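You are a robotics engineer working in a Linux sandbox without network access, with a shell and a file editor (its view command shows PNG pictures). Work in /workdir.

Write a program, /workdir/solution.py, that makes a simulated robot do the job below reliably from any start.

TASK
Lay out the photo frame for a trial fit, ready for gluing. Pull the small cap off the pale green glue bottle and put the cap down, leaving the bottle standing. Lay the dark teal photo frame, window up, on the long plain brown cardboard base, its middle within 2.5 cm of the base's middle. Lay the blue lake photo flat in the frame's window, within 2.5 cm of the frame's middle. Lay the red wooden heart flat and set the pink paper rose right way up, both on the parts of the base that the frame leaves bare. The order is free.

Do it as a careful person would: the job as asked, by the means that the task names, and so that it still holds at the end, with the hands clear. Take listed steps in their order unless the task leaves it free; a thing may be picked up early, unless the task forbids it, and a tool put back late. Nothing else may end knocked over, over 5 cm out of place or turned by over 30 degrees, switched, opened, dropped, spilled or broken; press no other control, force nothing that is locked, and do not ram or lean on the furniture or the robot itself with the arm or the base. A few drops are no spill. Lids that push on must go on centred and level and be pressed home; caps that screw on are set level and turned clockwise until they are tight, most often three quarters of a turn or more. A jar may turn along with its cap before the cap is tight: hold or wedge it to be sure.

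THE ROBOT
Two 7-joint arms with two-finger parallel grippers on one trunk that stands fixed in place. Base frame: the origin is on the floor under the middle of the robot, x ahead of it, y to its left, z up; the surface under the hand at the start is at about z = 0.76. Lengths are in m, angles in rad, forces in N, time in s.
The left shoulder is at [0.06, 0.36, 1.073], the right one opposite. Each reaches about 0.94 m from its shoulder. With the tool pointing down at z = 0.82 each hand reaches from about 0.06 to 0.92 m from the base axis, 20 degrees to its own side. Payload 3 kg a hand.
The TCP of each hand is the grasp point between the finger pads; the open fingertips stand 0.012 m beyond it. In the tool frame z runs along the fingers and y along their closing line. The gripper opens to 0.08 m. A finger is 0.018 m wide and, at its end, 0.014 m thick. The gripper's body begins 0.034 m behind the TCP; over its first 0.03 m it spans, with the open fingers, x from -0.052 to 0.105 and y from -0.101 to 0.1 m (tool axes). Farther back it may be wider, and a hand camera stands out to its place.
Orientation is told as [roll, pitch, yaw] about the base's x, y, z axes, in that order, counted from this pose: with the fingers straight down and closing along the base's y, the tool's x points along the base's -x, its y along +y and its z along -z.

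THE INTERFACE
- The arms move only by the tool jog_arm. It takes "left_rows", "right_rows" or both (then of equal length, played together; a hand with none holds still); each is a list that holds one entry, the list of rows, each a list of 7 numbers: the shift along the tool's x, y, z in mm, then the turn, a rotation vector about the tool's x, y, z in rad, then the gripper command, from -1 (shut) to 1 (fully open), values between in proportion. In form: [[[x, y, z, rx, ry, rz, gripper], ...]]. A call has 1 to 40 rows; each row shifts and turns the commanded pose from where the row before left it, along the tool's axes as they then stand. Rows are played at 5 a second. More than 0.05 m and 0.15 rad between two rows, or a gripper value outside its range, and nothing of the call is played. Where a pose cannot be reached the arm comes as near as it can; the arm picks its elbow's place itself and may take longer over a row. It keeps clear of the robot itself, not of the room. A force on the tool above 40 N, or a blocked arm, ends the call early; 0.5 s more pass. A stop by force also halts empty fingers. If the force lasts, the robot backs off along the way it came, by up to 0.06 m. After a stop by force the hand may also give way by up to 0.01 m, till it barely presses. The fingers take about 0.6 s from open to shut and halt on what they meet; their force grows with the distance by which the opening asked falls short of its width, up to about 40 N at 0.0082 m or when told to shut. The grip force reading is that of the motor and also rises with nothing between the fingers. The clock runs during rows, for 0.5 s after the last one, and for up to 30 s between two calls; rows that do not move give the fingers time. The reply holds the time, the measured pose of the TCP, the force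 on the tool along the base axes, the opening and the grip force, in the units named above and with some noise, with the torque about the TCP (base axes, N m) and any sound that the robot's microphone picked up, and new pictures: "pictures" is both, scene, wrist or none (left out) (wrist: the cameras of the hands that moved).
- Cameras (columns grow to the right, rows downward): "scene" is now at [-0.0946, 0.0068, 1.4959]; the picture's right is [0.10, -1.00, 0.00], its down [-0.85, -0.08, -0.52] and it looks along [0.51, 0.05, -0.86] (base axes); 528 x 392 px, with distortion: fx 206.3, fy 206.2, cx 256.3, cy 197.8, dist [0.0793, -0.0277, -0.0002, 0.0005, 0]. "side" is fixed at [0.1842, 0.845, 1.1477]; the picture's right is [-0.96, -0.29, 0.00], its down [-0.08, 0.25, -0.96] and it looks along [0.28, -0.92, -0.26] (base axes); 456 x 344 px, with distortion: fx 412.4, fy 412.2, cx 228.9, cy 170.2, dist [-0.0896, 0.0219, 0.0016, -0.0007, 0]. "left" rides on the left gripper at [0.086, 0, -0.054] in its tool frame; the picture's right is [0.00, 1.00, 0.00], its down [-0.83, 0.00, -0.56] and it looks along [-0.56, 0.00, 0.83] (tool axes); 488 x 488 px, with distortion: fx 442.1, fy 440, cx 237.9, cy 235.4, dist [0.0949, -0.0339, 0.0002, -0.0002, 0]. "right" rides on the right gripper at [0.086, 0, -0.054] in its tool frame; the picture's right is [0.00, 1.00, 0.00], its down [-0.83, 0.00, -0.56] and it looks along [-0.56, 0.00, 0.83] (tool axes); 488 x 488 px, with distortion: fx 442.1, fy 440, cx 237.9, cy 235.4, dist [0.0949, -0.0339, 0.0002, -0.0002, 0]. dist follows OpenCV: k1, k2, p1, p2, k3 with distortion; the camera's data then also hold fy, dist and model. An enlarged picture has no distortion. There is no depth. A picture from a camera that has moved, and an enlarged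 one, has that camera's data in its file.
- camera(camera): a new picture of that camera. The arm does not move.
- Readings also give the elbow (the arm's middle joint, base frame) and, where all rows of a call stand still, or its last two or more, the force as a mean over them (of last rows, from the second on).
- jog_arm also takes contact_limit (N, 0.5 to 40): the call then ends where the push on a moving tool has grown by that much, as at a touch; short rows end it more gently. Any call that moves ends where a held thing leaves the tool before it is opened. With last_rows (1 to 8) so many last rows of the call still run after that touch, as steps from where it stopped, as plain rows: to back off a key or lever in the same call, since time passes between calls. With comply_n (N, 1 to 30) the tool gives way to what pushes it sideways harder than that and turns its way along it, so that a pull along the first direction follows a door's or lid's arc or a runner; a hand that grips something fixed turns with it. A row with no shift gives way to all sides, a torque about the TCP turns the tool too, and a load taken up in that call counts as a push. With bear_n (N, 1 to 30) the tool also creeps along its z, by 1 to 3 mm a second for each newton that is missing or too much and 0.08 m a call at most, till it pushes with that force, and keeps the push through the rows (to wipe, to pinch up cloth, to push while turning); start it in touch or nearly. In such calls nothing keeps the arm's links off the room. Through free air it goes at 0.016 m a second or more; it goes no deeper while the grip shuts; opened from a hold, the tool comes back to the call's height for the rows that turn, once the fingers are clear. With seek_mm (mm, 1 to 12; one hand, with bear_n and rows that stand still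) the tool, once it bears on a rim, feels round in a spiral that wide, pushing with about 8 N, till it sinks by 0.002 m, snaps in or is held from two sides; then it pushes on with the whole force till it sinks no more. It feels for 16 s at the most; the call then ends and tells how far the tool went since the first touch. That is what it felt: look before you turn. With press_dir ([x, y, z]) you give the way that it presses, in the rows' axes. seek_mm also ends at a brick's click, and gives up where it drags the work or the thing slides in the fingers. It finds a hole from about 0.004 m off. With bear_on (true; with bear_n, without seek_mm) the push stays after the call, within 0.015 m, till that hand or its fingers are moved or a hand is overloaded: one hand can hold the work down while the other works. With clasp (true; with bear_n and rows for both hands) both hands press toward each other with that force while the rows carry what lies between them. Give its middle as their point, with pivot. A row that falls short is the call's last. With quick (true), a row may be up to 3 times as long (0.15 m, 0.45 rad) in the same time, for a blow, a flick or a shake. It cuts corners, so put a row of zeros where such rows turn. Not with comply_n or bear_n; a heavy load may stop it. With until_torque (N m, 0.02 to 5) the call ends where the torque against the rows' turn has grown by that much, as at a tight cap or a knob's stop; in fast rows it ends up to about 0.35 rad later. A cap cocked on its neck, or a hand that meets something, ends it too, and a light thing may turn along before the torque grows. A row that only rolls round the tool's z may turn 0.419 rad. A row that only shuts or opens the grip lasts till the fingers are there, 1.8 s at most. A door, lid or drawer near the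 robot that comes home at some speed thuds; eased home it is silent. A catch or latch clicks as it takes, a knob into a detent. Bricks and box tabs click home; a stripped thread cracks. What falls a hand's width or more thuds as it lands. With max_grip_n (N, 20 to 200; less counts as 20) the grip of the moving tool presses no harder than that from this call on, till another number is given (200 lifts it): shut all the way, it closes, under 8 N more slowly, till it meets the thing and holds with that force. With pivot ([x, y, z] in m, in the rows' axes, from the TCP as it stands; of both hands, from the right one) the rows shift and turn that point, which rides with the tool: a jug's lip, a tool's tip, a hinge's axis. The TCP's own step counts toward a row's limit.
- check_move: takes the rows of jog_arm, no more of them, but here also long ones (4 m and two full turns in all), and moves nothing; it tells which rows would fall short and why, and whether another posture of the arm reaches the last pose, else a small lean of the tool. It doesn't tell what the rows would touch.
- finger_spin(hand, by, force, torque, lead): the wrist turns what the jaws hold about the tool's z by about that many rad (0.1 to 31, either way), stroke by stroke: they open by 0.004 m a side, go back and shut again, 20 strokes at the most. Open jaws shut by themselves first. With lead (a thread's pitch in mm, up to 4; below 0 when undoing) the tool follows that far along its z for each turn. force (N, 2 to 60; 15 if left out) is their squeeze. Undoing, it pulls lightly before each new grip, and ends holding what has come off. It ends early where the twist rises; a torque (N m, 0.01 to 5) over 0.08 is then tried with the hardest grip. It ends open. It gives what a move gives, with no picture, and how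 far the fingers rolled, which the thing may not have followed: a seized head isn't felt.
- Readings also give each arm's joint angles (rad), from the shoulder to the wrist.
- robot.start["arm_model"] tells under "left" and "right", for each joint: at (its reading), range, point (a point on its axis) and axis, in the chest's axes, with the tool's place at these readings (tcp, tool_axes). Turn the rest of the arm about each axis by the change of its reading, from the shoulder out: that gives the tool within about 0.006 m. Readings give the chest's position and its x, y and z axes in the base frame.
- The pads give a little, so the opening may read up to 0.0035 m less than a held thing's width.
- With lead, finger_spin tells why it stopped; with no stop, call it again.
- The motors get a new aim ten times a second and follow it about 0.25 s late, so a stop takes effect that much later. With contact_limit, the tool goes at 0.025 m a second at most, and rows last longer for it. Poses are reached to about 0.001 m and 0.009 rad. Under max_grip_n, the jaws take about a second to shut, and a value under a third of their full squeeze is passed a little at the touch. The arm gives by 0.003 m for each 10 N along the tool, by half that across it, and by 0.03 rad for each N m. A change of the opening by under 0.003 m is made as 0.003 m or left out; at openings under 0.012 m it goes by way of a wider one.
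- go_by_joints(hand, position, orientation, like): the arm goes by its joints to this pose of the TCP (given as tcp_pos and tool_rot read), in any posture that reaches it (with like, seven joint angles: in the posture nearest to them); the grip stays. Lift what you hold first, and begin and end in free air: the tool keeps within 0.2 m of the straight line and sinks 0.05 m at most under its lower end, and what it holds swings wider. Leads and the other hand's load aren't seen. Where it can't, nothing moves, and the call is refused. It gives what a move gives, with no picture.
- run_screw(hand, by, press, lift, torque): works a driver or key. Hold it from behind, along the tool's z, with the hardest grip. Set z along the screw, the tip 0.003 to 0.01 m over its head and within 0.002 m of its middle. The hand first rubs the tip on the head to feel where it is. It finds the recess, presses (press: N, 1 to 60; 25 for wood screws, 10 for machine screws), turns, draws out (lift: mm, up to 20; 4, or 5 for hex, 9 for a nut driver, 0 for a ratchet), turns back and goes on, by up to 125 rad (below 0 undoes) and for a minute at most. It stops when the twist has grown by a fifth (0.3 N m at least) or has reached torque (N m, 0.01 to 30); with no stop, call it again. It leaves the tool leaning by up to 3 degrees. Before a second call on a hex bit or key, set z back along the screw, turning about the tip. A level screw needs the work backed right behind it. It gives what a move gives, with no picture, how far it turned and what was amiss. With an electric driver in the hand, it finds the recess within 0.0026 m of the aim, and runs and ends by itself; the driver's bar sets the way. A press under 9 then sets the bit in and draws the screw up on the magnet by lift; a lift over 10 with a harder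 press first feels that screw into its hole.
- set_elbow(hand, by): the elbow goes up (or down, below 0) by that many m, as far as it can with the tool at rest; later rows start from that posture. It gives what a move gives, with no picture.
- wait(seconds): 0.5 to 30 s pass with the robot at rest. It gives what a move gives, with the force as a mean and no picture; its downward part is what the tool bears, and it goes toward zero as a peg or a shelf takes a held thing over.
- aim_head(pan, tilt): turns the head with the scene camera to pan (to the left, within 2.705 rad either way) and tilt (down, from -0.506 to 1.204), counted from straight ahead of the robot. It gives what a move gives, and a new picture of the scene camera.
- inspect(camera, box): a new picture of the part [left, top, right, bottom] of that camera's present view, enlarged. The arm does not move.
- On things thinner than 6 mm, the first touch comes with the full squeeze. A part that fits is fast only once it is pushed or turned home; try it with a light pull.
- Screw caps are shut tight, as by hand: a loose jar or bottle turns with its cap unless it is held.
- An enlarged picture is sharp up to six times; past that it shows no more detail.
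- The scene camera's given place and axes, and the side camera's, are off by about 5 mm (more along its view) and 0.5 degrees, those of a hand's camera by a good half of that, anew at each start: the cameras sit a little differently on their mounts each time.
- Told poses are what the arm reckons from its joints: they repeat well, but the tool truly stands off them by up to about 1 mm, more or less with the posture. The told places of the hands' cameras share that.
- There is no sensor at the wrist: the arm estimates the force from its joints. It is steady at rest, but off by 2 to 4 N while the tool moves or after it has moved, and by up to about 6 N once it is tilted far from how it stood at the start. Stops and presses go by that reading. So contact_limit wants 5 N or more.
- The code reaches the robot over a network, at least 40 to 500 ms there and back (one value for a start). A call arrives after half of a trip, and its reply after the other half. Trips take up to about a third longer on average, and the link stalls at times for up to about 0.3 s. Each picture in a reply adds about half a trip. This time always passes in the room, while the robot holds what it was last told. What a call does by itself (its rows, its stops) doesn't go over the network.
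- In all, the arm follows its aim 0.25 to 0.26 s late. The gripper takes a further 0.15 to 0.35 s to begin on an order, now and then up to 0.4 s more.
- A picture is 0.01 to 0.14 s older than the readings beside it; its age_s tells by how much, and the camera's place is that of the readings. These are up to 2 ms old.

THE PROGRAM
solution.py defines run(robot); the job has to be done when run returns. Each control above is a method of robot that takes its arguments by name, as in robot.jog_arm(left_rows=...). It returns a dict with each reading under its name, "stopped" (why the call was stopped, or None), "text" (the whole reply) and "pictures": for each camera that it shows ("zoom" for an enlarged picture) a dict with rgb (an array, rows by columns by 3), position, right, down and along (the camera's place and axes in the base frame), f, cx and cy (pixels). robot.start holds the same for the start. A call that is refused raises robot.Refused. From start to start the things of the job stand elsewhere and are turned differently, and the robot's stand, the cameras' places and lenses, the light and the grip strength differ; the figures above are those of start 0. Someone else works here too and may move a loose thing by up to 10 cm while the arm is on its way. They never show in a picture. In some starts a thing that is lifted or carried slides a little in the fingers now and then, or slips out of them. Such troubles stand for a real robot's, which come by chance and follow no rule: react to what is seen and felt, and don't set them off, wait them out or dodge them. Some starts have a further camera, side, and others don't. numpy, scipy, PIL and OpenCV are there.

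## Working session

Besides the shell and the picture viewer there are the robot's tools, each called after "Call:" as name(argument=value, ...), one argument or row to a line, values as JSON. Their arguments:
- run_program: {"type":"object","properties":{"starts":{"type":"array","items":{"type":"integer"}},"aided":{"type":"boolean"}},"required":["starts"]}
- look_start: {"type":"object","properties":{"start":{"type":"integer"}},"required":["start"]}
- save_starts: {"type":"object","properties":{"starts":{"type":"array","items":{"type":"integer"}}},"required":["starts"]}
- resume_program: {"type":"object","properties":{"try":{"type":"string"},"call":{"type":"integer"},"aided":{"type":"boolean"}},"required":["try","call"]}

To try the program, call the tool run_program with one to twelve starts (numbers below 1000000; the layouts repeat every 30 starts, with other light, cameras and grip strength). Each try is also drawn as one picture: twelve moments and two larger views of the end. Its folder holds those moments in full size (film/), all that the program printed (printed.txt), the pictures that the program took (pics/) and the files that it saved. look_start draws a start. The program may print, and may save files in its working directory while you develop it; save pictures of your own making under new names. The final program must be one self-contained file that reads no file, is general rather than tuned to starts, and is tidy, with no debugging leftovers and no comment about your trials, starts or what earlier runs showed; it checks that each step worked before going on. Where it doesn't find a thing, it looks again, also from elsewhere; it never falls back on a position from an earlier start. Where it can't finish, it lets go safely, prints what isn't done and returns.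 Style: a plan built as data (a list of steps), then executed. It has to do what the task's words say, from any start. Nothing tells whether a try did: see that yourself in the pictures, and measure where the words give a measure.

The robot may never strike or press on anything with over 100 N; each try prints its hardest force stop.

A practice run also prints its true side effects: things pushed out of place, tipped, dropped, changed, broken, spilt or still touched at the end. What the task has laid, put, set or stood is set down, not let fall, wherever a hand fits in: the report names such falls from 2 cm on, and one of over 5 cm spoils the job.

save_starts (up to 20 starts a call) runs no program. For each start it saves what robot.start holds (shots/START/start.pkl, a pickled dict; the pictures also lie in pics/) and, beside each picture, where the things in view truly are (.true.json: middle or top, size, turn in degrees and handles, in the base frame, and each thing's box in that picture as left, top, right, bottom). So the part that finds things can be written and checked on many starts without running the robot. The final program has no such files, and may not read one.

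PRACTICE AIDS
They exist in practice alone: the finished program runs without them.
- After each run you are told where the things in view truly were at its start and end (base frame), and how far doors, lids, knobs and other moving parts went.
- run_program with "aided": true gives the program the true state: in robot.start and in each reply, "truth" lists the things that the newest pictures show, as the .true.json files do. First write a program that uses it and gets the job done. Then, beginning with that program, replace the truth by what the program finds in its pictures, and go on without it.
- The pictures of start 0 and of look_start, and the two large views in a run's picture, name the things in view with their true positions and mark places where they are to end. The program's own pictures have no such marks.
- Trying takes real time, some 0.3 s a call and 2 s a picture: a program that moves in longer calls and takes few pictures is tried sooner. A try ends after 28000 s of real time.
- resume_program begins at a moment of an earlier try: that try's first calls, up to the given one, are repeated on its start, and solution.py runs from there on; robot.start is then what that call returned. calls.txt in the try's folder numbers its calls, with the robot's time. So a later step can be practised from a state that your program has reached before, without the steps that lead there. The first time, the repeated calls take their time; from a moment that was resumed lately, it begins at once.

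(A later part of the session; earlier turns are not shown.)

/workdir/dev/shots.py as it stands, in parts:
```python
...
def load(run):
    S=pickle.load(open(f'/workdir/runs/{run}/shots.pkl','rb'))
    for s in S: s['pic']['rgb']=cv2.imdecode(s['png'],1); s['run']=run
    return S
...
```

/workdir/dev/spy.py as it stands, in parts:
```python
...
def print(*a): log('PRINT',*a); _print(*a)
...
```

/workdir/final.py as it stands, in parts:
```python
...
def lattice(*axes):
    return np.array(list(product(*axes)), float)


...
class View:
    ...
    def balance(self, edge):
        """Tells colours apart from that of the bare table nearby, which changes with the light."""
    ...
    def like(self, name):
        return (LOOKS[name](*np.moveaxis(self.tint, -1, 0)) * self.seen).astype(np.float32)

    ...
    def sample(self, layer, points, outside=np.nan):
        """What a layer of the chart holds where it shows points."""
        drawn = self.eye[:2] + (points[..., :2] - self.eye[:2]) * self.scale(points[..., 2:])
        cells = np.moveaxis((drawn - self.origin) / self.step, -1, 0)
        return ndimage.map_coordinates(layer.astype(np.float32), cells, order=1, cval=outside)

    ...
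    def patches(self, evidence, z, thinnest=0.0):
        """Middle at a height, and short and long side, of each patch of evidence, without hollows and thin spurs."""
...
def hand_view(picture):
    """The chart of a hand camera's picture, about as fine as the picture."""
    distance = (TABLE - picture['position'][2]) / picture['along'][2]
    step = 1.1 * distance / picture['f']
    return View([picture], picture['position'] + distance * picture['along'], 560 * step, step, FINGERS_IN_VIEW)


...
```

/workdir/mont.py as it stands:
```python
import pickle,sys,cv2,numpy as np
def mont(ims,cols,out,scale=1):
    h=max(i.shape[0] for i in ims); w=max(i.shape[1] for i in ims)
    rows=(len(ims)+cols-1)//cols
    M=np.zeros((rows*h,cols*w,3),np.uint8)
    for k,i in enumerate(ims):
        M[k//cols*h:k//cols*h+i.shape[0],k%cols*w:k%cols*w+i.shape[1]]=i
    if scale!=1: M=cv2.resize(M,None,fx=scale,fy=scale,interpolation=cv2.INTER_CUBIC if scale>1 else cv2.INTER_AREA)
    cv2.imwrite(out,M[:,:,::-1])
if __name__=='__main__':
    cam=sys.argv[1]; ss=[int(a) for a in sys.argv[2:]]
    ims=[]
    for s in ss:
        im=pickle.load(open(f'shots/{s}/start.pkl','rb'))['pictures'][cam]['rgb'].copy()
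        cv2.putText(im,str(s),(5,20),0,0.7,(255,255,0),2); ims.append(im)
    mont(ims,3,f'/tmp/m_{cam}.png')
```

Call:
run_program(
  starts=[404,406,407,409,410,411,412,413,415,417,418,419],
)

```text
start 404: the program ran to its end; ended at 1003 s after 615 calls; force stops 1, the hardest at 40 N; side effects: glue bottle tipped; glue bottle on the floor; glue bottle/cap on the floor; glue bottle was pushed out of place; picture: runs/045_start404/film.png
truly, at the start (base frame, m): glue bottle middle [0.644, 0.012, 0.824], turned -133.0 degrees; photo frame middle [0.482, -0.029, 0.765], turned -90.0 degrees; cardboard base top [0.594, -0.177, 0.77], turned 80.0 degrees; lake photo middle [0.7, -0.06, 0.761], its own corners [[0.648, -0.034, 0.76], [0.656, -0.098, 0.76], [0.752, -0.086, 0.76], [0.744, -0.022, 0.76]], 100% lying open; wooden heart middle [0.69, -0.288, 0.762], turned -85.0 degrees; cardboard base middle [0.596, -0.178, 0.765], turned 84.0 degrees; rolled paper rose middle [0.443, -0.321, 0.766], turned 75.0 degrees; glue bottle cap middle [0.644, 0.012, 0.88], turned -133.0 degrees; cardboard dress cut-out middle [0.755, 0.235, 0.762], turned -85.0 degrees; cardboard strut middle [0.8, 0.31, 0.762], turned -102.0 degrees; poppies photo middle [0.675, 0.46, 0.762], its own corners [[0.632, 0.499, 0.76], [0.622, 0.436, 0.76], [0.718, 0.421, 0.76], [0.728, 0.484, 0.76]], 100% lying open
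truly, at the end (base frame, m): glue bottle middle [0.336, 0.571, 0.019], turned -109.0 degrees; photo frame middle [0.594, -0.175, 0.775], turned -11.0 degrees; cardboard base top [0.594, -0.177, 0.77], turned 80.0 degrees; lake photo middle [0.594, -0.183, 0.776], its own corners [[0.634, -0.141, 0.774], [0.571, -0.129, 0.774], [0.554, -0.225, 0.774], [0.616, -0.236, 0.774]], 100% lying open; wooden heart middle [0.678, -0.19, 0.772], turned -143.0 degrees; cardboard base middle [0.596, -0.178, 0.765], turned 84.0 degrees; rolled paper rose middle [0.51, -0.161, 0.776], turned 74.0 degrees
truly, parts that move: printer power key slides from 0 (shut) to 2 (open) mm: -0 at the start, -0 to -0 on the way, -0 at the end; printer lid turns from 0 (shut) to 105 (open) degrees: -0 at the start, -0 to -0 on the way, -0 at the end
Trying to hold the bottle: the bottle was not found.
Trying to hold the bottle: the bottle was not found.
Trying to hold the bottle: the bottle was not found.
Trying to hold the bottle: the bottle was not found.
Trying to hold the bottle: the bottle was not found.
Trying to hold the bottle: the bottle was not found.
Trying to stand the bottle back in its place: the bottle was not found.
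Trying to stand the bottle back in its place: the bottle was not found.
Trying to stand the bottle back in its place: the bottle was not found.
Trying to stand the bottle back in its place: the bottle was not found.
Trying to stand the bottle back in its place: the bottle was not found.
Trying to stand the bottle back in its place: the bottle was not found.
Trying to stand the bottle back in its place: the bottle was not found.
Trying to stand the bottle back in its place: the bottle was not found.
Trying to stand the bottle back in its place: the bottle was not found.
Trying to stand the bottle back in its place: the bottle was not found.
Trying to stand the bottle back in its place: the bottle was not found.
Trying to stand the bottle back in its place: the bottle was not found.
Not done: pull the cap off and put it down; stand the bottle back in its place; see that the cap stands.

start 406: the program ran to its end; ended at 308 s after 197 calls; force stops 0; side effects: none; picture: runs/045_start406/film.png
truly, at the start (base frame, m): glue bottle middle [0.752, 0.312, 0.824], turned 27.0 degrees; photo frame middle [0.445, -0.035, 0.765], turned -90.0 degrees; cardboard base top [0.63, -0.21, 0.77], turned -4.0 degrees; lake photo middle [0.75, -0.06, 0.761], its own corners [[0.698, -0.034, 0.76], [0.706, -0.098, 0.76], [0.802, -0.086, 0.76], [0.794, -0.023, 0.76]], 100% lying open; wooden heart middle [0.79, -0.375, 0.762], turned -24.0 degrees; cardboard base middle [0.629, -0.212, 0.765], turned 0.0 degrees; rolled paper rose middle [0.517, -0.373, 0.766], turned 136.0 degrees; glue bottle cap middle [0.752, 0.312, 0.88], turned 27.0 degrees; cardboard dress cut-out middle [0.805, 0.235, 0.762], turned -85.0 degrees; poppies photo middle [0.725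, 0.46, 0.762], its own corners [[0.682, 0.499, 0.76], [0.672, 0.436, 0.76], [0.768, 0.421, 0.76], [0.778, 0.484, 0.76]], 100% lying open; cardboard strut middle [0.85, 0.31, 0.762], turned -102.0 degrees
truly, at the end (base frame, m): glue bottle middle [0.752, 0.312, 0.824], turned 27.0 degrees; photo frame middle [0.633, -0.212, 0.775], turned -97.0 degrees; cardboard base top [0.63, -0.21, 0.77], turned -4.0 degrees; lake photo middle [0.636, -0.212, 0.776], its own corners [[0.591, -0.175, 0.774], [0.584, -0.238, 0.774], [0.681, -0.249, 0.774], [0.688, -0.185, 0.774]], 100% lying open; wooden heart middle [0.635, -0.128, 0.772], turned -25.0 degrees; cardboard base middle [0.629, -0.212, 0.765], turned 0.0 degrees; rolled paper rose middle [0.624, -0.296, 0.776], turned 136.0 degrees; glue bottle cap middle [0.445, 0.268, 0.771], turned -28.0 degrees
All done.

start 407: the program ran to its end; ended at 331 s after 254 calls; force stops 0; side effects: none; picture: runs/045_start407/film.png
truly, at the start (base frame, m): glue bottle middle [0.915, 0.103, 0.824], turned 27.0 degrees; photo frame middle [0.598, 0.041, 0.765], turned -90.0 degrees; cardboard base top [0.681, -0.199, 0.77], turned 101.0 degrees; lake photo middle [0.75, -0.06, 0.761], its own corners [[0.698, -0.034, 0.76], [0.706, -0.098, 0.76], [0.802, -0.086, 0.76], [0.794, -0.023, 0.76]], 100% lying open; wooden heart middle [0.804, -0.368, 0.762], turned 80.0 degrees; cardboard base middle [0.683, -0.199, 0.765], turned 105.0 degrees; rolled paper rose middle [0.477, -0.321, 0.766], turned -156.0 degrees; masking tape roll middle [0.93, -0.25, 0.769], turned -90.0 degrees
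truly, at the end (base frame, m): glue bottle middle [0.907, 0.111, 0.824], turned 26.0 degrees; photo frame middle [0.682, -0.2, 0.775], turned -172.0 degrees; cardboard base top [0.681, -0.199, 0.77], turned 101.0 degrees; lake photo middle [0.681, -0.203, 0.776], its own corners [[0.705, -0.151, 0.774], [0.642, -0.16, 0.774], [0.656, -0.256, 0.774], [0.719, -0.247, 0.774]], 100% lying open; wooden heart middle [0.766, -0.182, 0.772], turned 133.0 degrees; cardboard base middle [0.683, -0.199, 0.765], turned 105.0 degrees; rolled paper rose middle [0.595, -0.214, 0.776], turned -155.0 degrees; glue bottle cap middle [0.452, 0.263, 0.771], turned -19.0 degrees
truly, parts that move: printer power key slides from 0 (shut) to 2 (open) mm: -0 at the start, -0 to -0 on the way, -0 at the end; glue gun stand turns from 0 (shut) to 95 (open) degrees: 0.2 at the start, 0.2 to 0.2 on the way, 0.2 at the end
All done.

start 409: the program ran to its end; ended at 339 s after 226 calls; force stops 0; side effects: none; picture: runs/045_start409/film.png
truly, at the start (base frame, m): glue bottle middle [0.735, 0.021, 0.824], turned 153.0 degrees; photo frame middle [0.457, -0.134, 0.765], turned -90.0 degrees; cardboard base top [0.63, -0.21, 0.77], turned -4.0 degrees; lake photo middle [0.75, -0.06, 0.761], its own corners [[0.698, -0.034, 0.76], [0.706, -0.098, 0.76], [0.802, -0.086, 0.76], [0.794, -0.022, 0.76]], 100% lying open; wooden heart middle [0.738, -0.297, 0.762], turned 50.0 degrees; cardboard base middle [0.629, -0.212, 0.765], turned 0.0 degrees; rolled paper rose middle [0.476, -0.236, 0.766], turned -131.0 degrees; glue bottle cap middle [0.735, 0.021, 0.88], turned 153.0 degrees; cardboard dress cut-out middle [0.805, 0.235, 0.762], turned -85.0 degrees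; cardboard strut middle [0.85, 0.31, 0.762], turned -102.0 degrees; poppies photo middle [0.725, 0.46, 0.762], its own corners [[0.682, 0.499, 0.76], [0.672, 0.436, 0.76], [0.768, 0.421, 0.76], [0.778, 0.484, 0.76]], 100% lying open; marked backing board middle [0.86, 0.435, 0.762], turned -4.0 degrees
truly, at the end (base frame, m): glue bottle middle [0.736, 0.023, 0.824], turned 153.0 degrees; photo frame middle [0.63, -0.212, 0.775], turned -95.0 degrees; cardboard base top [0.63, -0.21, 0.77], turned -4.0 degrees; lake photo middle [0.633, -0.213, 0.776], its own corners [[0.588, -0.176, 0.774], [0.582, -0.24, 0.774], [0.678, -0.249, 0.774], [0.684, -0.185, 0.774]], 100% lying open; wooden heart middle [0.621, -0.3, 0.772], turned 42.0 degrees; cardboard base middle [0.63, -0.212, 0.765], turned 0.0 degrees; rolled paper rose middle [0.638, -0.124, 0.776], turned -130.0 degrees; glue bottle cap middle [0.447, 0.27, 0.771], turned 119.0 degrees
All done.

start 410: the program ran to its end; ended at 467 s after 322 calls; force stops 0; side effects: none; picture: runs/045_start410/film.png
truly, at the start (base frame, m): glue bottle middle [0.875, 0.112, 0.824], turned -31.0 degrees; photo frame middle [0.545, 0.135, 0.765], turned -90.0 degrees; cardboard base top [0.68, -0.16, 0.77], turned -4.0 degrees; lake photo middle [0.8, -0.01, 0.761], its own corners [[0.748, 0.016, 0.76], [0.756, -0.048, 0.76], [0.852, -0.036, 0.76], [0.844, 0.028, 0.76]], 100% lying open; wooden heart middle [0.815, -0.246, 0.762], turned 73.0 degrees; cardboard base middle [0.679, -0.162, 0.765], turned 0.0 degrees; rolled paper rose middle [0.498, -0.261, 0.766], turned -146.0 degrees; glue bottle cap middle [0.875, 0.112, 0.88], turned -31.0 degrees; cardboard dress cut-out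 middle [0.855, 0.285, 0.762], turned -85.0 degrees; poppies photo middle [0.775, 0.51, 0.762], its own corners [[0.732, 0.549, 0.76], [0.722, 0.486, 0.76], [0.818, 0.471, 0.76], [0.828, 0.534, 0.76]], 100% lying open; cardboard strut middle [0.9, 0.36, 0.762], turned -102.0 degrees
truly, at the end (base frame, m): glue bottle middle [0.875, 0.115, 0.824], turned -36.0 degrees; photo frame middle [0.683, -0.161, 0.775], turned -96.0 degrees; cardboard base top [0.68, -0.16, 0.77], turned -4.0 degrees; lake photo middle [0.686, -0.161, 0.776], its own corners [[0.641, -0.124, 0.774], [0.635, -0.188, 0.774], [0.731, -0.197, 0.774], [0.737, -0.134, 0.774]], 100% lying open; wooden heart middle [0.687, -0.079, 0.772], turned 13.0 degrees; cardboard base middle [0.679, -0.162, 0.765], turned 0.0 degrees; rolled paper rose middle [0.673, -0.246, 0.776], turned -147.0 degrees
truly, parts that move: printer power key slides from 0 (shut) to 2 (open) mm: -0 at the start, -0 to -0 on the way, -0 at the end; printer print key slides from 0 (shut) to 2 (open) mm: -0 at the start, -0 to -0 on the way, -0 at the end
Trying to hold the bottle: the bottle has shifted in the fingers.
Trying to stand the bottle back in its place: the bottle has shifted in the fingers.
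Trying to stand the bottle back in its place: the bottle has shifted in the fingers.
All done.

start 411: the program ran to its end; ended at 329 s after 203 calls; force stops 0; side effects: none; picture: runs/045_start411/film.png
truly, at the start (base frame, m): glue bottle middle [0.78, 0.31, 0.824], turned -132.0 degrees; photo frame middle [0.621, 0.07, 0.765], turned -90.0 degrees; cardboard base top [0.698, -0.178, 0.77], turned 74.0 degrees; lake photo middle [0.8, -0.06, 0.761], its own corners [[0.748, -0.034, 0.76], [0.756, -0.098, 0.76], [0.852, -0.086, 0.76], [0.844, -0.023, 0.76]], 100% lying open; wooden heart middle [0.806, -0.292, 0.762], turned 67.0 degrees; cardboard base middle [0.7, -0.179, 0.765], turned 78.0 degrees; rolled paper rose middle [0.496, -0.281, 0.766], turned 40.0 degrees; glue bottle cap middle [0.78, 0.31, 0.88], turned -132.0 degrees; cardboard dress cut-out middle [0.855, 0.235, 0.762], turned -85.0 degrees; poppies photo middle [0.775, 0.46, 0.762], its own corners [[0.732, 0.499, 0.76], [0.722, 0.436, 0.76], [0.818, 0.421, 0.76], [0.828, 0.484, 0.76]], 100% lying open; cardboard strut middle [0.9, 0.31, 0.762], turned -102.0 degrees
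truly, at the end (base frame, m): glue bottle middle [0.781, 0.312, 0.824], turned -133.0 degrees; photo frame middle [0.697, -0.177, 0.775], turned -18.0 degrees; cardboard base top [0.698, -0.178, 0.77], turned 74.0 degrees; lake photo middle [0.696, -0.184, 0.776], its own corners [[0.741, -0.148, 0.774], [0.68, -0.129, 0.774], [0.651, -0.221, 0.774], [0.712, -0.24, 0.774]], 100% lying open; wooden heart middle [0.783, -0.201, 0.772], turned 122.0 degrees; cardboard base middle [0.7, -0.179, 0.765], turned 78.0 degrees; rolled paper rose middle [0.615, -0.151, 0.776], turned 42.0 degrees
All done.

start 412: the program ran to its end; ended at 337 s after 228 calls; force stops 0; side effects: none; picture: runs/045_start412/film.png
truly, at the start (base frame, m): glue bottle middle [0.826, 0.146, 0.824], turned 121.0 degrees; photo frame middle [0.567, -0.024, 0.765], turned -90.0 degrees; cardboard base top [0.722, -0.263, 0.77], turned 34.0 degrees; lake photo middle [0.8, -0.06, 0.761], its own corners [[0.748, -0.034, 0.76], [0.756, -0.098, 0.76], [0.852, -0.086, 0.76], [0.844, -0.023, 0.76]], 100% lying open; wooden heart middle [0.897, -0.309, 0.762], turned 34.0 degrees; cardboard base middle [0.723, -0.265, 0.765], turned 38.0 degrees; rolled paper rose middle [0.605, -0.421, 0.766], turned -55.0 degrees; glue bottle cap middle [0.826, 0.146, 0.88], turned 121.0 degrees
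truly, at the end (base frame, m): glue bottle middle [0.825, 0.145, 0.824], turned 121.0 degrees; photo frame middle [0.723, -0.262, 0.775], turned -58.0 degrees; cardboard base top [0.722, -0.263, 0.77], turned 34.0 degrees; lake photo middle [0.725, -0.26, 0.776], its own corners [[0.667, -0.26, 0.774], [0.702, -0.314, 0.774], [0.783, -0.261, 0.774], [0.749, -0.207, 0.774]], 100% lying open; wooden heart middle [0.77, -0.339, 0.772], turned -25.0 degrees; cardboard base middle [0.723, -0.265, 0.765], turned 38.0 degrees; rolled paper rose middle [0.675, -0.192, 0.776], turned -56.0 degrees
All done.

start 413: the program ran to its end; ended at 423 s after 225 calls; force stops 0; side effects: none; picture: runs/045_start413/film.png
truly, at the start (base frame, m): glue bottle middle [0.724, 0.253, 0.824], turned 30.0 degrees; photo frame middle [0.319, -0.048, 0.765], turned -90.0 degrees; cardboard base top [0.48, -0.11, 0.77], turned -4.0 degrees; lake photo middle [0.6, 0.04, 0.761], its own corners [[0.548, 0.066, 0.76], [0.556, 0.002, 0.76], [0.652, 0.014, 0.76], [0.644, 0.077, 0.76]], 100% lying open; wooden heart middle [0.647, -0.19, 0.762], turned 0.0 degrees; cardboard base middle [0.479, -0.112, 0.765], turned 0.0 degrees; rolled paper rose middle [0.398, -0.316, 0.766], turned -124.0 degrees; glue bottle cap middle [0.724, 0.253, 0.88], turned 30.0 degrees; cardboard dress cut-out middle [0.655, 0.335, 0.762], turned -85.0 degrees; cardboard strut middle [0.7, 0.41, 0.762], turned -102.0 degrees; masking tape roll middle [0.78, -0.15, 0.769], turned -90.0 degrees; green paper sheet middle [0.65, -0.468, 0.762], its own corners [[0.541, -0.323, 0.761], [0.549, -0.618, 0.77], [0.759, -0.611, 0.774], [0.751, -0.317, 0.761]], 100% lying open
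truly, at the end (base frame, m): glue bottle middle [0.722, 0.256, 0.824], turned 27.0 degrees; photo frame middle [0.477, -0.111, 0.775], turned -96.0 degrees; cardboard base top [0.48, -0.11, 0.77], turned -4.0 degrees; lake photo middle [0.479, -0.111, 0.776], its own corners [[0.434, -0.075, 0.774], [0.428, -0.139, 0.774], [0.525, -0.147, 0.774], [0.53, -0.083, 0.774]], 100% lying open; wooden heart middle [0.483, -0.024, 0.772], turned 12.0 degrees; cardboard base middle [0.479, -0.112, 0.765], turned 0.0 degrees; rolled paper rose middle [0.473, -0.198, 0.776], turned 173.0 degrees; glue bottle cap middle [0.444, 0.268, 0.771], turned -22.0 degrees; poppies photo middle [0.575, 0.56, 0.762], its own corners [[0.532, 0.599, 0.76], [0.522, 0.536, 0.76], [0.618, 0.521, 0.76], [0.628, 0.584, 0.76]], 100% lying open
truly, parts that move: printer power key slides from 0 (shut) to 2 (open) mm: -0 at the start, -0 to -0 on the way, -0 at the end; printer print key slides from 0 (shut) to 2 (open) mm: -0 at the start, -0 to -0 on the way, -0 at the end
Trying to lay the heart flat on the base: the heart is not in the fingers (opening 0.0000 m).
Trying to set the rose right way up on the base: the right hand did not get there: stopped in row 13 (right hand): the held thing left the tool; the commanded pose is now the measured one.
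All done.

start 415: the program ran to its end; ended at 348 s after 187 calls; force stops 0; side effects: none; picture: runs/045_start415/film.png
truly, at the start (base frame, m): glue bottle middle [0.635, 0.326, 0.824], turned -74.0 degrees; photo frame middle [0.535, 0.048, 0.765], turned -90.0 degrees; cardboard base top [0.58, -0.21, 0.77], turned -4.0 degrees; lake photo middle [0.7, -0.06, 0.761], its own corners [[0.648, -0.034, 0.76], [0.656, -0.098, 0.76], [0.752, -0.086, 0.76], [0.744, -0.023, 0.76]], 100% lying open; wooden heart middle [0.7, -0.246, 0.762], turned -7.0 degrees; cardboard base middle [0.579, -0.212, 0.765], turned 0.0 degrees; rolled paper rose middle [0.423, -0.299, 0.766], turned -114.0 degrees; glue bottle cap middle [0.635, 0.326, 0.88], turned -74.0 degrees; poppies photo middle [0.675, 0.46, 0.762], its own corners [[0.632, 0.499, 0.76], [0.622, 0.436, 0.76], [0.718, 0.421, 0.76], [0.728, 0.484, 0.76]], 100% lying open; cardboard dress cut-out middle [0.755, 0.235, 0.762], turned -85.0 degrees; cardboard strut middle [0.8, 0.31, 0.762], turned -102.0 degrees; marked backing board middle [0.81, 0.435, 0.762], turned -4.0 degrees
truly, at the end (base frame, m): glue bottle middle [0.634, 0.325, 0.824], turned -74.0 degrees; photo frame middle [0.58, -0.211, 0.775], turned -96.0 degrees; cardboard base top [0.58, -0.21, 0.77], turned -4.0 degrees; lake photo middle [0.584, -0.211, 0.776], its own corners [[0.538, -0.175, 0.774], [0.533, -0.238, 0.774], [0.629, -0.246, 0.774], [0.635, -0.183, 0.774]], 100% lying open; wooden heart middle [0.573, -0.296, 0.772], turned -31.0 degrees; cardboard base middle [0.579, -0.212, 0.765], turned 0.0 degrees; rolled paper rose middle [0.587, -0.124, 0.776], turned -114.0 degrees; glue bottle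 cap middle [0.45, 0.271, 0.771], turned -130.0 degrees
truly, parts that move: printer power key slides from 0 (shut) to 2 (open) mm: -0 at the start, -0 to -0 on the way, -0 at the end
Trying to lay the heart flat on the base: the heart is not in the fingers (opening 0.0000 m).
All done.

start 417: the program ran to its end; ended at 315 s after 200 calls; force stops 0; side effects: none; picture: runs/045_start417/film.png
truly, at the start (base frame, m): glue bottle middle [0.701, 0.278, 0.824], turned -114.0 degrees; photo frame middle [0.564, 0.04, 0.765], turned -90.0 degrees; cardboard base top [0.7, -0.213, 0.77], turned -169.0 degrees; lake photo middle [0.8, -0.01, 0.761], its own corners [[0.748, 0.016, 0.76], [0.756, -0.048, 0.76], [0.852, -0.036, 0.76], [0.844, 0.028, 0.76]], 100% lying open; wooden heart middle [0.839, -0.314, 0.762], turned 144.0 degrees; cardboard base middle [0.7, -0.211, 0.765], turned -166.0 degrees; rolled paper rose middle [0.552, -0.31, 0.766], turned 13.0 degrees; glue bottle cap middle [0.701, 0.278, 0.88], turned -114.0 degrees; masking tape roll middle [0.98, -0.2, 0.769], turned -90.0 degrees; green paper sheet middle [0.85, -0.518, 0.762], its own corners [[0.741, -0.373, 0.761], [0.749, -0.668, 0.77], [0.959, -0.661, 0.774], [0.951, -0.367, 0.761]], 100% lying open
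truly, at the end (base frame, m): glue bottle middle [0.698, 0.276, 0.824], turned -115.0 degrees; photo frame middle [0.705, -0.212, 0.775], turned -82.0 degrees; cardboard base top [0.7, -0.213, 0.77], turned -169.0 degrees; lake photo middle [0.708, -0.212, 0.776], its own corners [[0.655, -0.188, 0.774], [0.665, -0.251, 0.774], [0.761, -0.236, 0.774], [0.751, -0.173, 0.774]], 100% lying open; wooden heart middle [0.715, -0.299, 0.772], turned 150.0 degrees; cardboard base middle [0.7, -0.211, 0.765], turned -166.0 degrees; rolled paper rose middle [0.684, -0.128, 0.776], turned 15.0 degrees
truly, parts that move: printer power key slides from 0 (shut) to 2 (open) mm: -0 at the start, -0 to -0 on the way, -0 at the end; printer print key slides from 0 (shut) to 2 (open) mm: -0 at the start, -0 to -0 on the way, -0 at the end
Trying to lay the frame on the base: the right hand did not get there: stopped in row 4 (right hand): the held thing left the tool; the commanded pose is now the measured one.
All done.

start 418: the program ran to its end; ended at 304 s after 185 calls; force stops 0; side effects: none; picture: runs/045_start418/film.png
truly, at the start (base frame, m): glue bottle middle [0.679, 0.364, 0.824], turned -120.0 degrees; photo frame middle [0.548, 0.079, 0.765], turned -90.0 degrees; cardboard base top [0.63, -0.16, 0.77], turned -4.0 degrees; lake photo middle [0.75, -0.01, 0.761], its own corners [[0.698, 0.016, 0.76], [0.706, -0.048, 0.76], [0.802, -0.036, 0.76], [0.794, 0.027, 0.76]], 100% lying open; wooden heart middle [0.769, -0.197, 0.762], turned -46.0 degrees; cardboard base middle [0.629, -0.162, 0.765], turned 0.0 degrees; rolled paper rose middle [0.539, -0.329, 0.766], turned -173.0 degrees; glue bottle cap middle [0.679, 0.364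, 0.88], turned -120.0 degrees
truly, at the end (base frame, m): glue bottle middle [0.68, 0.364, 0.824], turned -120.0 degrees; photo frame middle [0.628, -0.16, 0.775], turned -96.0 degrees; cardboard base top [0.63, -0.16, 0.77], turned -4.0 degrees; lake photo middle [0.631, -0.161, 0.776], its own corners [[0.586, -0.125, 0.774], [0.58, -0.188, 0.774], [0.676, -0.197, 0.774], [0.683, -0.134, 0.774]], 100% lying open; wooden heart middle [0.634, -0.074, 0.772], turned -41.0 degrees; cardboard base middle [0.629, -0.162, 0.765], turned 0.0 degrees; rolled paper rose middle [0.625, -0.247, 0.776], turned -172.0 degrees; glue bottle cap middle [0.451, 0.271, 0.771], turned 166.0 degrees
truly, parts that move: printer power key slides from 0 (shut) to 2 (open) mm: -0 at the start, -0 to -0 on the way, -0 at the end
All done.

start 419: the program ran to its end; ended at 372 s after 218 calls; force stops 0; side effects: none; picture: runs/045_start419/film.png
truly, at the start (base frame, m): glue bottle middle [0.786, 0.192, 0.824], turned 24.0 degrees; photo frame middle [0.353, 0.098, 0.765], turned -90.0 degrees; cardboard base top [0.48, -0.11, 0.77], turned -4.0 degrees; lake photo middle [0.6, 0.04, 0.761], its own corners [[0.548, 0.066, 0.76], [0.556, 0.002, 0.76], [0.652, 0.014, 0.76], [0.644, 0.078, 0.76]], 100% lying open; wooden heart middle [0.63, -0.232, 0.762], turned 37.0 degrees; cardboard base middle [0.479, -0.112, 0.765], turned 0.0 degrees; rolled paper rose middle [0.424, -0.334, 0.766], turned -4.0 degrees; masking tape roll middle [0.78, -0.15, 0.769], turned -90.0 degrees; cardboard dress cut-out middle [0.655, 0.335, 0.762], turned -85.0 degrees; glue bottle cap middle [0.786, 0.192, 0.88], turned 24.0 degrees; green paper sheet middle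 [0.65, -0.468, 0.762], its own corners [[0.541, -0.323, 0.761], [0.549, -0.618, 0.77], [0.759, -0.611, 0.774], [0.751, -0.317, 0.761]], 100% lying open; cardboard strut middle [0.7, 0.41, 0.762], turned -102.0 degrees
truly, at the end (base frame, m): glue bottle middle [0.788, 0.193, 0.824], turned 23.0 degrees; photo frame middle [0.482, -0.111, 0.775], turned -96.0 degrees; cardboard base top [0.48, -0.11, 0.77], turned -4.0 degrees; lake photo middle [0.485, -0.112, 0.776], its own corners [[0.44, -0.075, 0.774], [0.434, -0.139, 0.774], [0.53, -0.149, 0.774], [0.537, -0.085, 0.774]], 100% lying open; wooden heart middle [0.488, -0.031, 0.772], turned 30.0 degrees; cardboard base middle [0.479, -0.112, 0.765], turned 0.0 degrees; rolled paper rose middle [0.476, -0.197, 0.776], turned -6.0 degrees; glue bottle cap middle [0.448, 0.269, 0.771], turned -24.0 degrees; poppies photo middle [0.575, 0.56, 0.762], its own corners [[0.532, 0.599, 0.76], [0.522, 0.536, 0.76], [0.618, 0.521, 0.76], [0.628, 0.584, 0.76]], 100% lying open; green paper sheet middle [0.65, -0.468, 0.762], its own corners [[0.541, -0.323, 0.761], [0.549, -0.618, 0.77], [0.759, -0.611, 0.774], [0.751, -0.317, 0.761]], 100% lying open
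truly, parts that move: printer power key slides from 0 (shut) to 2 (open) mm: -0 at the start, -0 to -0 on the way, -0 at the end; printer print key slides from 0 (shut) to 2 (open) mm: -0 at the start, -0 to -0 on the way, -0 at the end
All done.
```

View /workdir/runs/045_start404/film.png

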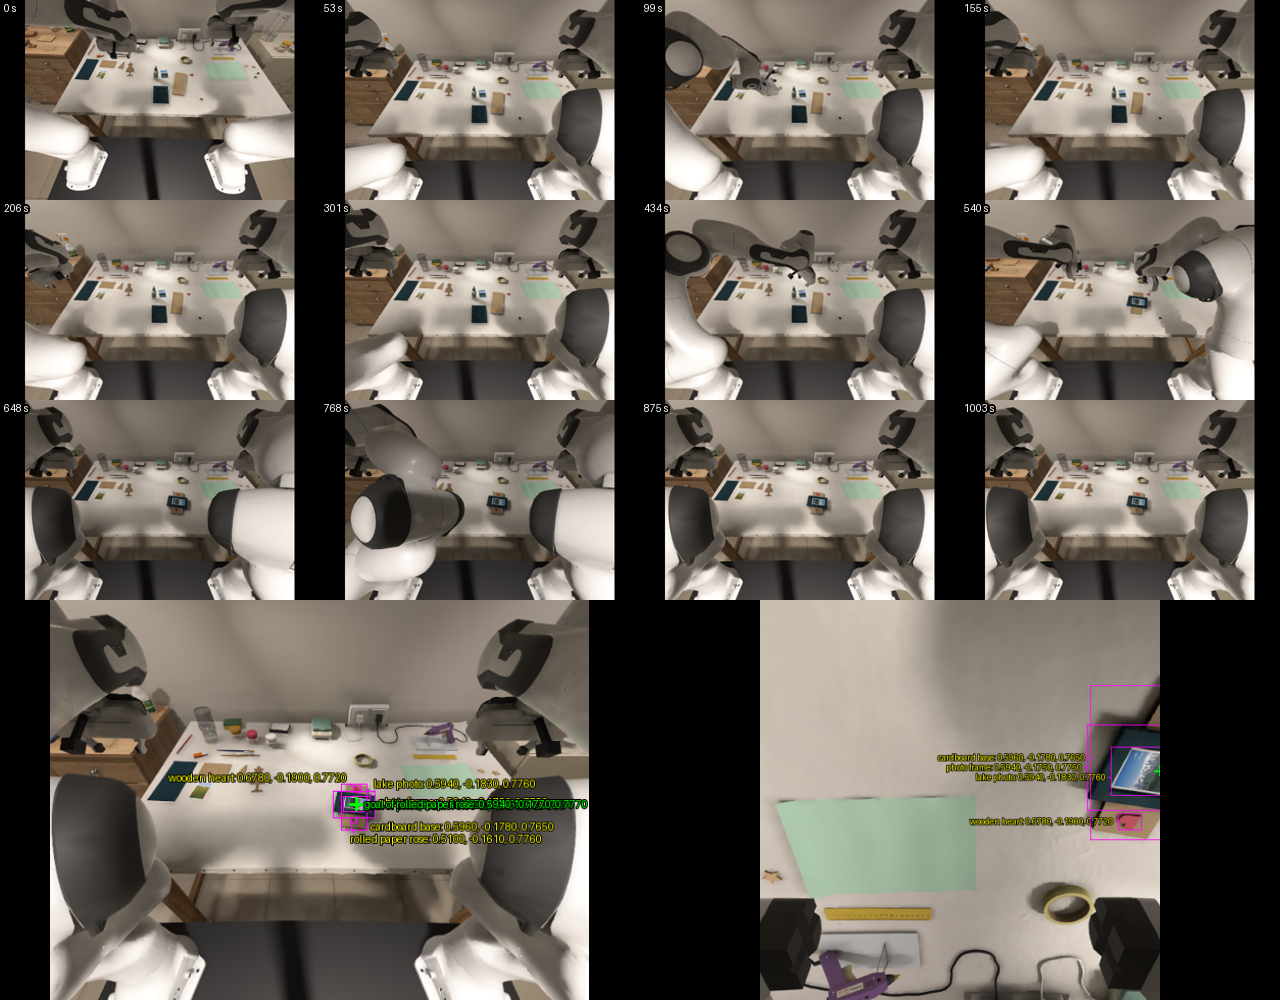

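```bash
cd /workdir/runs/045_start404 && ls . film | head -40 && head -40 calls.txt | cut -c1-260; ls pics | head -60; cat ../../dev/spy.py; cat ../../dev/shots.py
```

```text
.:
calls.txt
film
film.png
pics
printed.txt
solution.py

film:
00_0s.png
01_53s.png
02_99s.png
03_155s.png
04_206s.png
05_301s.png
06_434s.png
07_540s.png
08_648s.png
09_768s.png
10_875s.png
11_1003s.png
1 1.7 s jog_arm
2 3.9 s jog_arm
3 5.3 s aim_head
4 5.8 s inspect
5 6.2 s inspect
6 6.6 s inspect
7 7.1 s inspect
8 14.2 s go_by_joints
9 15.7 s jog_arm
10 16.0 s camera
11 17.5 s jog_arm
12 22.0 s go_by_joints
13 23.3 s jog_arm
14 23.6 s camera
15 28.2 s jog_arm
16 28.5 s camera
17 29.9 s jog_arm
18 32.8 s go_by_joints
19 33.9 s jog_arm
20 38.4 s jog_arm
21 39.7 s aim_head
22 40.1 s inspect
23 40.5 s inspect
24 41.0 s inspect
25 41.4 s inspect
26 46.6 s jog_arm
27 46.9 s camera
28 51.3 s jog_arm
29 52.6 s aim_head
30 53.0 s inspect
31 53.5 s inspect
32 53.9 s inspect
33 54.3 s inspect
34 59.5 s jog_arm
35 59.8 s camera
36 64.2 s jog_arm
37 65.5 s aim_head
38 65.9 s inspect
39 66.4 s inspect
40 66.8 s inspect
000_left.json
000_left.png
000_right.json
000_right.png
000_scene.json
000_scene.png
000_side.json
000_side.png
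003_scene.json
003_scene.png
004_zoom.json
004_zoom.png
005_zoom.json
005_zoom.png
006_zoom.json
006_zoom.png
007_zoom.json
007_zoom.png
011_right.json
011_right.png
016_right.json
016_right.png
019_left.json
019_left.png
025_scene.json
025_scene.png
026_zoom.json
026_zoom.png
027_zoom.json
027_zoom.png
028_zoom.json
028_zoom.png
029_zoom.json
029_zoom.png
032_left.json
032_left.png
034_scene.json
034_scene.png
035_zoom.json
035_zoom.png
036_zoom.json
036_zoom.png
037_zoom.json
037_zoom.png
038_zoom.json
038_zoom.png
041_left.json
041_left.png
043_scene.json
043_scene.png
044_zoom.json
044_zoom.png
045_zoom.json
045_zoom.png
046_zoom.json
046_zoom.png
047_zoom.json
047_zoom.png
050_left.json
050_left.png


# ======== development only: logs calls, pictures and errors against the truth
import pickle, traceback
NAMES={'bottle':'glue bottle','frame':'photo frame','base':'cardboard base','photo':'lake photo','heart':'wooden heart','rose':'rolled paper rose','cap':'glue bottle cap'}
TRUTH={}; SHOTS=[]; LOG=[]
def log(*a): LOG.append(' '.join(map(str,a)))
def note(rep):
    tr=rep.get('truth')
    if tr:
        if isinstance(tr,dict): tr=tr.get('things',tr)
        for t in tr:
            if 'centre' in t: TRUTH[t['name']]=t
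    return rep
def true_thing(name):
    t=TRUTH.get(NAMES[name])
    if t is None: return None
    if name=='photo':
        c=np.array(t['own_corners']); return Thing(np.r_[c.mean(0)[:2],c[:,2].min()],bearing(c[2]+c[3]-c[1]-c[0]))
    return Thing(np.r_[t['centre'][:2],t['foot_top_z'][0]],(t['yaw']+90-5*(name=='base'))*DEG)
class Spy:
    def __init__(s,robot):
        s.r=robot; s.start=note(robot.start); s.Refused=robot.Refused; s.n=0; s.tag='survey'; s.job=None
    def __getattr__(s,k):
        def call(**a):
            s.n+=1
            rep=note(getattr(s.r,k)(**a))
            for c,p in (rep.get('pictures') or {}).items():
                SHOTS.append(dict(call=s.n,tag='survey' if c in('scene','zoom') else s.tag,cam=c,pic={k:v for k,v in p.items() if k!='rgb'},png=cv2.imencode('.png',p['rgb'])[1],truth={n:true_thing(n) and tuple(true_thing(n)) for n in NAMES},
                    known={n:tuple(t) for n,t in s.job.things.items()},edge=s.job.edge,error=getattr(s.job,c).pose.axes@getattr(s.job,c).camera_error if c in('left','right') else s.job.head_error))
            if k in('jog_arm','go_by_joints'):
                h=a.get('hand') or ('left' if 'left_rows' in a else 'right')
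                log(f"  {s.n} t={rep['t']} {k[:3]} {h[0]} n={len(a.get(h+'_rows',[[]])[0])} p={rep[h+'_tcp_pos']} F={rep[h+'_contact_force']} op={rep[h+'_opening']} {rep['stopped'] or ''}")
            return rep
        return call
_spot,_spotted,_see,_measure,_edge,_true,_carry_out,_run,_init=spot,Bench.spotted,Bench.see,Bench.measure,Bench.look_at_edge,Bench.true_cameras,carry_out,run,Job.__init__
def spot(view,name,*a):
    r=_spot(view,name,*a); view.score=r[0]; return r
def miss(name,t):
    T=true_thing(name)
    if not t: return 'NONE'
    return f'{np.round(t.at,4)} {t.yaw/DEG:.1f}'+('' if T is None else f' err {np.round(1000*(t.at-T.at),1)} {wrap(t.yaw-T.yaw,2*np.pi if name=="heart" else np.pi)/DEG*(name not in("rose","bottle")):.1f}')
def bow():
    t=TRUTH.get('lake photo')
    return '' if not t else f" corners {[round(1000*(c[2]-TABLE)) for c in t['own_corners']]} top {round(1000*(t['top_z']-TABLE))}"
def spotted(self,view,name,allowed):
    t=_spotted(self,view,name,allowed)
    if view.eye[2]>1.4: log(' survey',name,f'{view.score:.2f}',miss(name,t))
    return t
def see(self,view,name):
    r=_see(self,view,name); log(' see',self.robot.n,name,f'{view.score:.2f}',miss(name,r and self.things[name]),bow() if name=='photo' else f"tilt {TRUTH.get(NAMES['cap'],{}).get('tilt')}" if name=='cap' else ''); return r
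def measure(self,hand,name):
    self.robot.tag=name; r=_measure(self,hand,name)
    if name in('frame','photo') and self.window: log(' window',np.round(1000*self.window.thing.at[:2],1),np.round(self.window.sides,1),round(self.window.scale,3),'seated',self.photo_seated)
    return r
def look_at_edge(self):
    self.robot.tag='edge'; e=self.edge; _edge(self); log(' edge',round(e,4),'->',round(self.edge,4))
def true_cameras(self):
    _true(self); log(' trued',np.round(1000*self.right.camera_error,1),np.round(1000*self.head_error,1))
def init(self,robot): _init(self,robot); robot.job=self
Bench.spotted,Bench.see,Bench.measure,Bench.look_at_edge,Job.__init__=spotted,see,measure,look_at_edge,init
PLAN=[s._replace(action=true_cameras) if s.action is _true else s for s in PLAN]
def carry_out(job,step):
    if not step.is_done(job): log('STEP',step.goal,job.robot.n)
    _carry_out(job,step)
_print=print
def print(*a): log('PRINT',*a); _print(*a)
def run(robot):
    try: _run(Spy(robot))
    except Exception: print(traceback.format_exc())
    finally:
        open('log.txt','w').write('\n'.join(LOG)+'\n'); pickle.dump(SHOTS,open('shots.pkl','wb'))
import sys,pickle,cv2,numpy as np
sys.path.insert(0,'/workdir')
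from mont import mont
def load(run):
    S=pickle.load(open(f'/workdir/runs/{run}/shots.pkl','rb'))
    for s in S: s['pic']['rgb']=cv2.imdecode(s['png'],1); s['run']=run
    return S
def lab(s):
    im=s['pic']['rgb'].copy(); cv2.putText(im,f"{s['run'][:3]}/{s['run'][9:]} {s['call']} {s['tag']}",(5,24),0,0.8,(255,255,0),2); return im
if __name__=='__main__':
    ims=[]
    for a in sys.argv[3:]:
        run,*sel=a.split(':'); 
        for s in load(run):
            if not sel or s['tag'] in sel or str(s['call']) in sel or s['cam'] in sel: ims.append(lab(s))
    mont(ims,int(sys.argv[1]),'/tmp/m.png',float(sys.argv[2]))
```

```bash
cd /workdir && cat mont.py | head -30; python - <<'E'
import cv2,numpy as np,sys
sys.path.insert(0,'/workdir')
from mont import mont
ims=[cv2.imread(f'runs/045_start404/pics/{n}.png')[...,::-1].copy() for n in ['006_zoom','007_zoom','019_left','032_left','041_left','050_left']]
print([i.shape for i in ims])
mont(ims,3,'/tmp/m.png',0.9)
E
cat runs/045_start404/pics/019_left.json | head -c 900
```

```text
import pickle,sys,cv2,numpy as np
def mont(ims,cols,out,scale=1):
    h=max(i.shape[0] for i in ims); w=max(i.shape[1] for i in ims)
    rows=(len(ims)+cols-1)//cols
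    M=np.zeros((rows*h,cols*w,3),np.uint8)
    for k,i in enumerate(ims):
        M[k//cols*h:k//cols*h+i.shape[0],k%cols*w:k%cols*w+i.shape[1]]=i
    if scale!=1: M=cv2.resize(M,None,fx=scale,fy=scale,interpolation=cv2.INTER_CUBIC if scale>1 else cv2.INTER_AREA)
    cv2.imwrite(out,M[:,:,::-1])
if __name__=='__main__':
    cam=sys.argv[1]; ss=[int(a) for a in sys.argv[2:]]
    ims=[]
    for s in ss:
        im=pickle.load(open(f'shots/{s}/start.pkl','rb'))['pictures'][cam]['rgb'].copy()
        cv2.putText(im,str(s),(5,20),0,0.7,(255,255,0),2); ims.append(im)
    mont(ims,3,f'/tmp/m_{cam}.png')
[(393, 528, 3), (393, 528, 3), (488, 488, 3), (488, 488, 3), (488, 488, 3), (488, 488, 3)]
{"position": [0.5783, 0.1364, 1.058], "right": [-0.8696, -0.4937, 0.0019], "down": [-0.426, 0.7484, -0.5084], "along": [0.2495, -0.443, -0.8611], "f": 442.1, "cx": 237.9, "cy": 235.4, "fy": 440.0, "dist": [0.0949, -0.0339, 0.0002, -0.0002, 0], "model": "radial", "age_s": 0.02}
```

View /tmp/m.png

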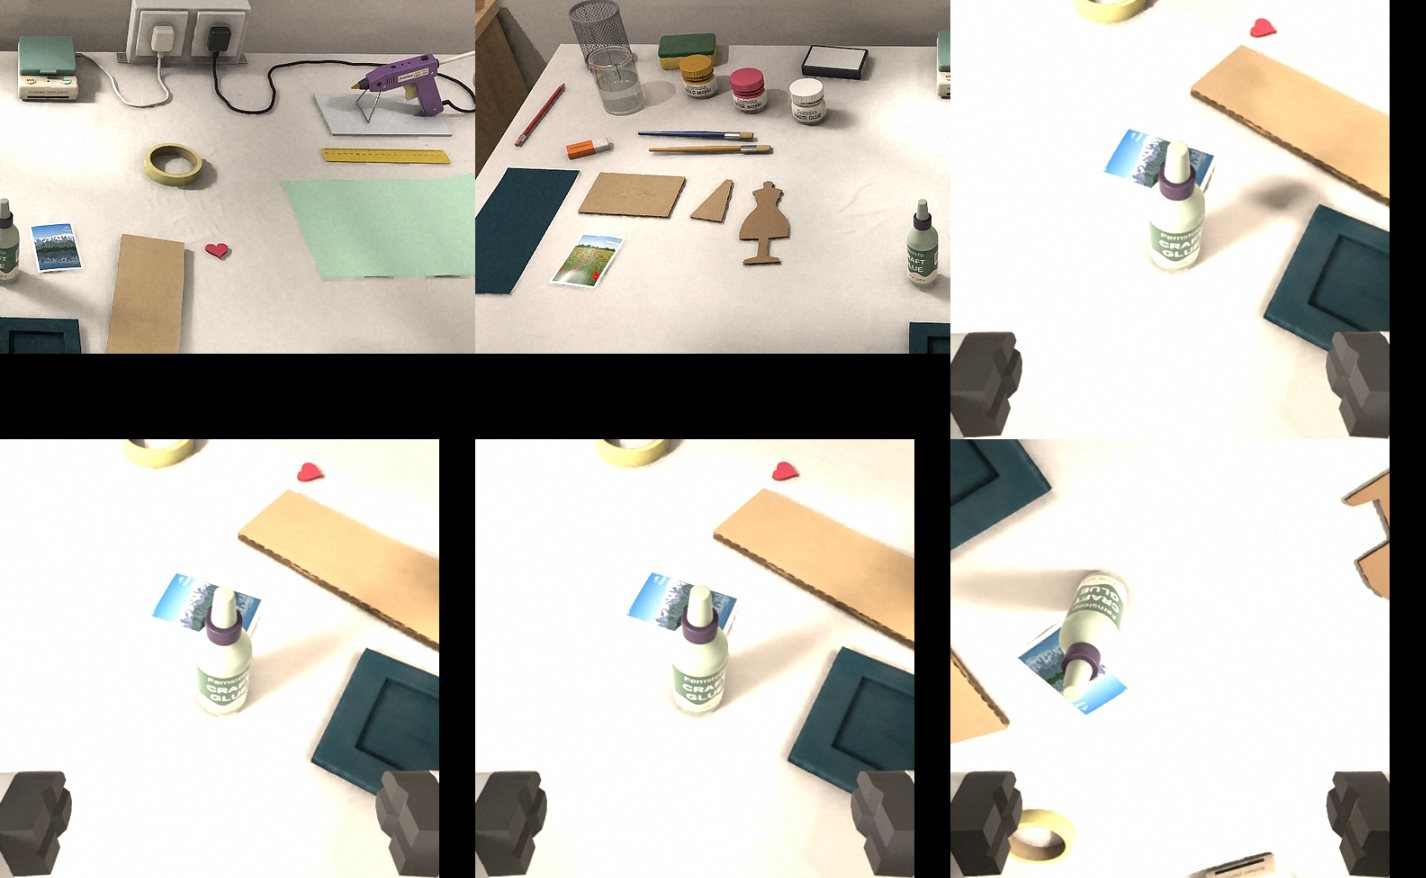

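```bash
cd /workdir && ls -t dev | head -60; ls shots | wc -l; nproc; python - <<'E'
import cv2,numpy as np,json,glob,sys
import final as F
def pic(run,n):
    p=json.load(open(f'runs/{run}/pics/{n}.json')); p={k:(np.array(v) if isinstance(v,list) else v) for k,v in p.items()}
    p['rgb']=cv2.imread(f'runs/{run}/pics/{n}.png')[...,::-1].copy(); return p
for n in ['019_left','032_left','050_left']:
    p=pic('045_start404',n); v=F.hand_view(p).balance(0.35)
    print(n,'clipped',(p['rgb']>=252).mean((0,1)).round(2))
    for m,s in v.patches(v.like('bottle'),F.TABLE+F.COLLAR_HEIGHT,0):
        around=m+F.lattice(*[np.linspace(-0.008,0.008,7)]*2,[0])
        print('  ',m.round(3),s.round(4),'green',v.sample(v.like('cap'),around-0.025*F.UP,0).mean().round(2),[v.sample(v.tint[...,k],around-0.025*F.UP,0).mean().round(3) for k in range(3)])
E
```

```text
exp_edge.py
exp_short.py
mock.py
exp_heart.py
exp_photo2.py
seat3.py
seat2.py
seat1.py
slipmock.py
exp_photo.py
exp_cap2.py
exp_rose2.py
rosed.py
exp_rose3.py
rosemock.py
roset.py
crop.py
roselog.sh
exp_rose.py
surv2.py
spy.py
exp_cap.py
exp_bottle.py
mkchaos.py
chaos.py
w2.py
w1.py
mka.sh
v3.py
v1.py
v2.py
v0.py
stats.py
e9.py
shots.py
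mk2.sh
aided.py
sub.py
plan2.py
plan1.py
plan0.py
lay.py
e8.py
kin0.py
e7.py
e6.py
e5.py
p.py
e4.py
e3.py
e2.py
rect.py
mm.py
mk.sh
e1.py
xlib.py
40
2
019_left clipped [0.76 0.68 0.62]
   [0.64  0.013 0.862] [0.0222 0.0242] green 0.0 [np.float32(0.054), np.float32(-0.008), np.float32(-0.289)]
032_left clipped [0.79 0.72 0.62]
   [0.64  0.013 0.862] [0.022  0.0246] green 0.0 [np.float32(0.058), np.float32(-0.001), np.float32(-0.294)]
050_left clipped [0.79 0.77 0.72]
   [0.646 0.015 0.862] [0.0225 0.0244] green 0.01 [np.float32(0.045), np.float32(-0.048), np.float32(-0.331)]
```

```bash
cd /workdir && python - <<'E'
import cv2,numpy as np,json,glob,sys,re
rows=[]
seen=set()
for d in sorted(glob.glob('runs/*_start*')):
    s=int(d.split('start')[1])
    fs={c:sorted(glob.glob(f'{d}/pics/*_{c}.png')) for c in('left','right','zoom')}
    if len(fs['right'])<8 or s in seen: continue
    seen.add(s)
    r=[s]
    for c in fs:
        fr=[ (cv2.imread(f)[:340].max(-1)>=252).mean() for f in fs[c][:: max(1,len(fs[c])//8)]]
        r+= [np.median(fr) if fr else 0,np.max(fr) if fr else 0]
    rows.append(r)
rows=np.array(rows); print(len(rows))
for k,c in enumerate(('left','right','zoom')):
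    o=np.argsort(-rows[:,2+2*k])[:12]
    print(c,[(int(rows[i,0]),round(rows[i,1+2*k],2),round(rows[i,2+2*k],2)) for i in o])
E
```

```text
124
left [(404, np.float64(0.82), np.float64(0.96)), (105, np.float64(0.08), np.float64(0.73)), (68, np.float64(0.09), np.float64(0.57)), (54, np.float64(0.12), np.float64(0.49)), (116, np.float64(0.15), np.float64(0.49)), (419, np.float64(0.02), np.float64(0.31)), (74, np.float64(0.01), np.float64(0.24)), (77, np.float64(0.07), np.float64(0.24)), (73, np.float64(0.02), np.float64(0.18)), (115, np.float64(0.0), np.float64(0.16)), (45, np.float64(0.06), np.float64(0.16)), (50, np.float64(0.0), np.float64(0.15))]
right [(66, np.float64(0.0), np.float64(0.55)), (76, np.float64(0.05), np.float64(0.44)), (108, np.float64(0.2), np.float64(0.42)), (61, np.float64(0.06), np.float64(0.38)), (48, np.float64(0.02), np.float64(0.37)), (33, np.float64(0.15), np.float64(0.27)), (54, np.float64(0.0), np.float64(0.27)), (63, np.float64(0.0), np.float64(0.14)), (14, np.float64(0.0), np.float64(0.13)), (419, np.float64(0.0), np.float64(0.13)), (404, np.float64(0.0), np.float64(0.12)), (112, np.float64(0.0), np.float64(0.12))]
zoom [(105, np.float64(0.13), np.float64(0.32)), (55, np.float64(0.06), np.float64(0.22)), (77, np.float64(0.08), np.float64(0.22)), (301, np.float64(0.12), np.float64(0.18)), (313, np.float64(0.09), np.float64(0.15)), (404, np.float64(0.09), np.float64(0.1)), (73, np.float64(0.05), np.float64(0.1)), (60, np.float64(0.02), np.float64(0.09)), (40, np.float64(0.04), np.float64(0.08)), (68, np.float64(0.06), np.float64(0.08)), (54, np.float64(0.02), np.float64(0.08)), (115, np.float64(0.03), np.float64(0.07))]
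```

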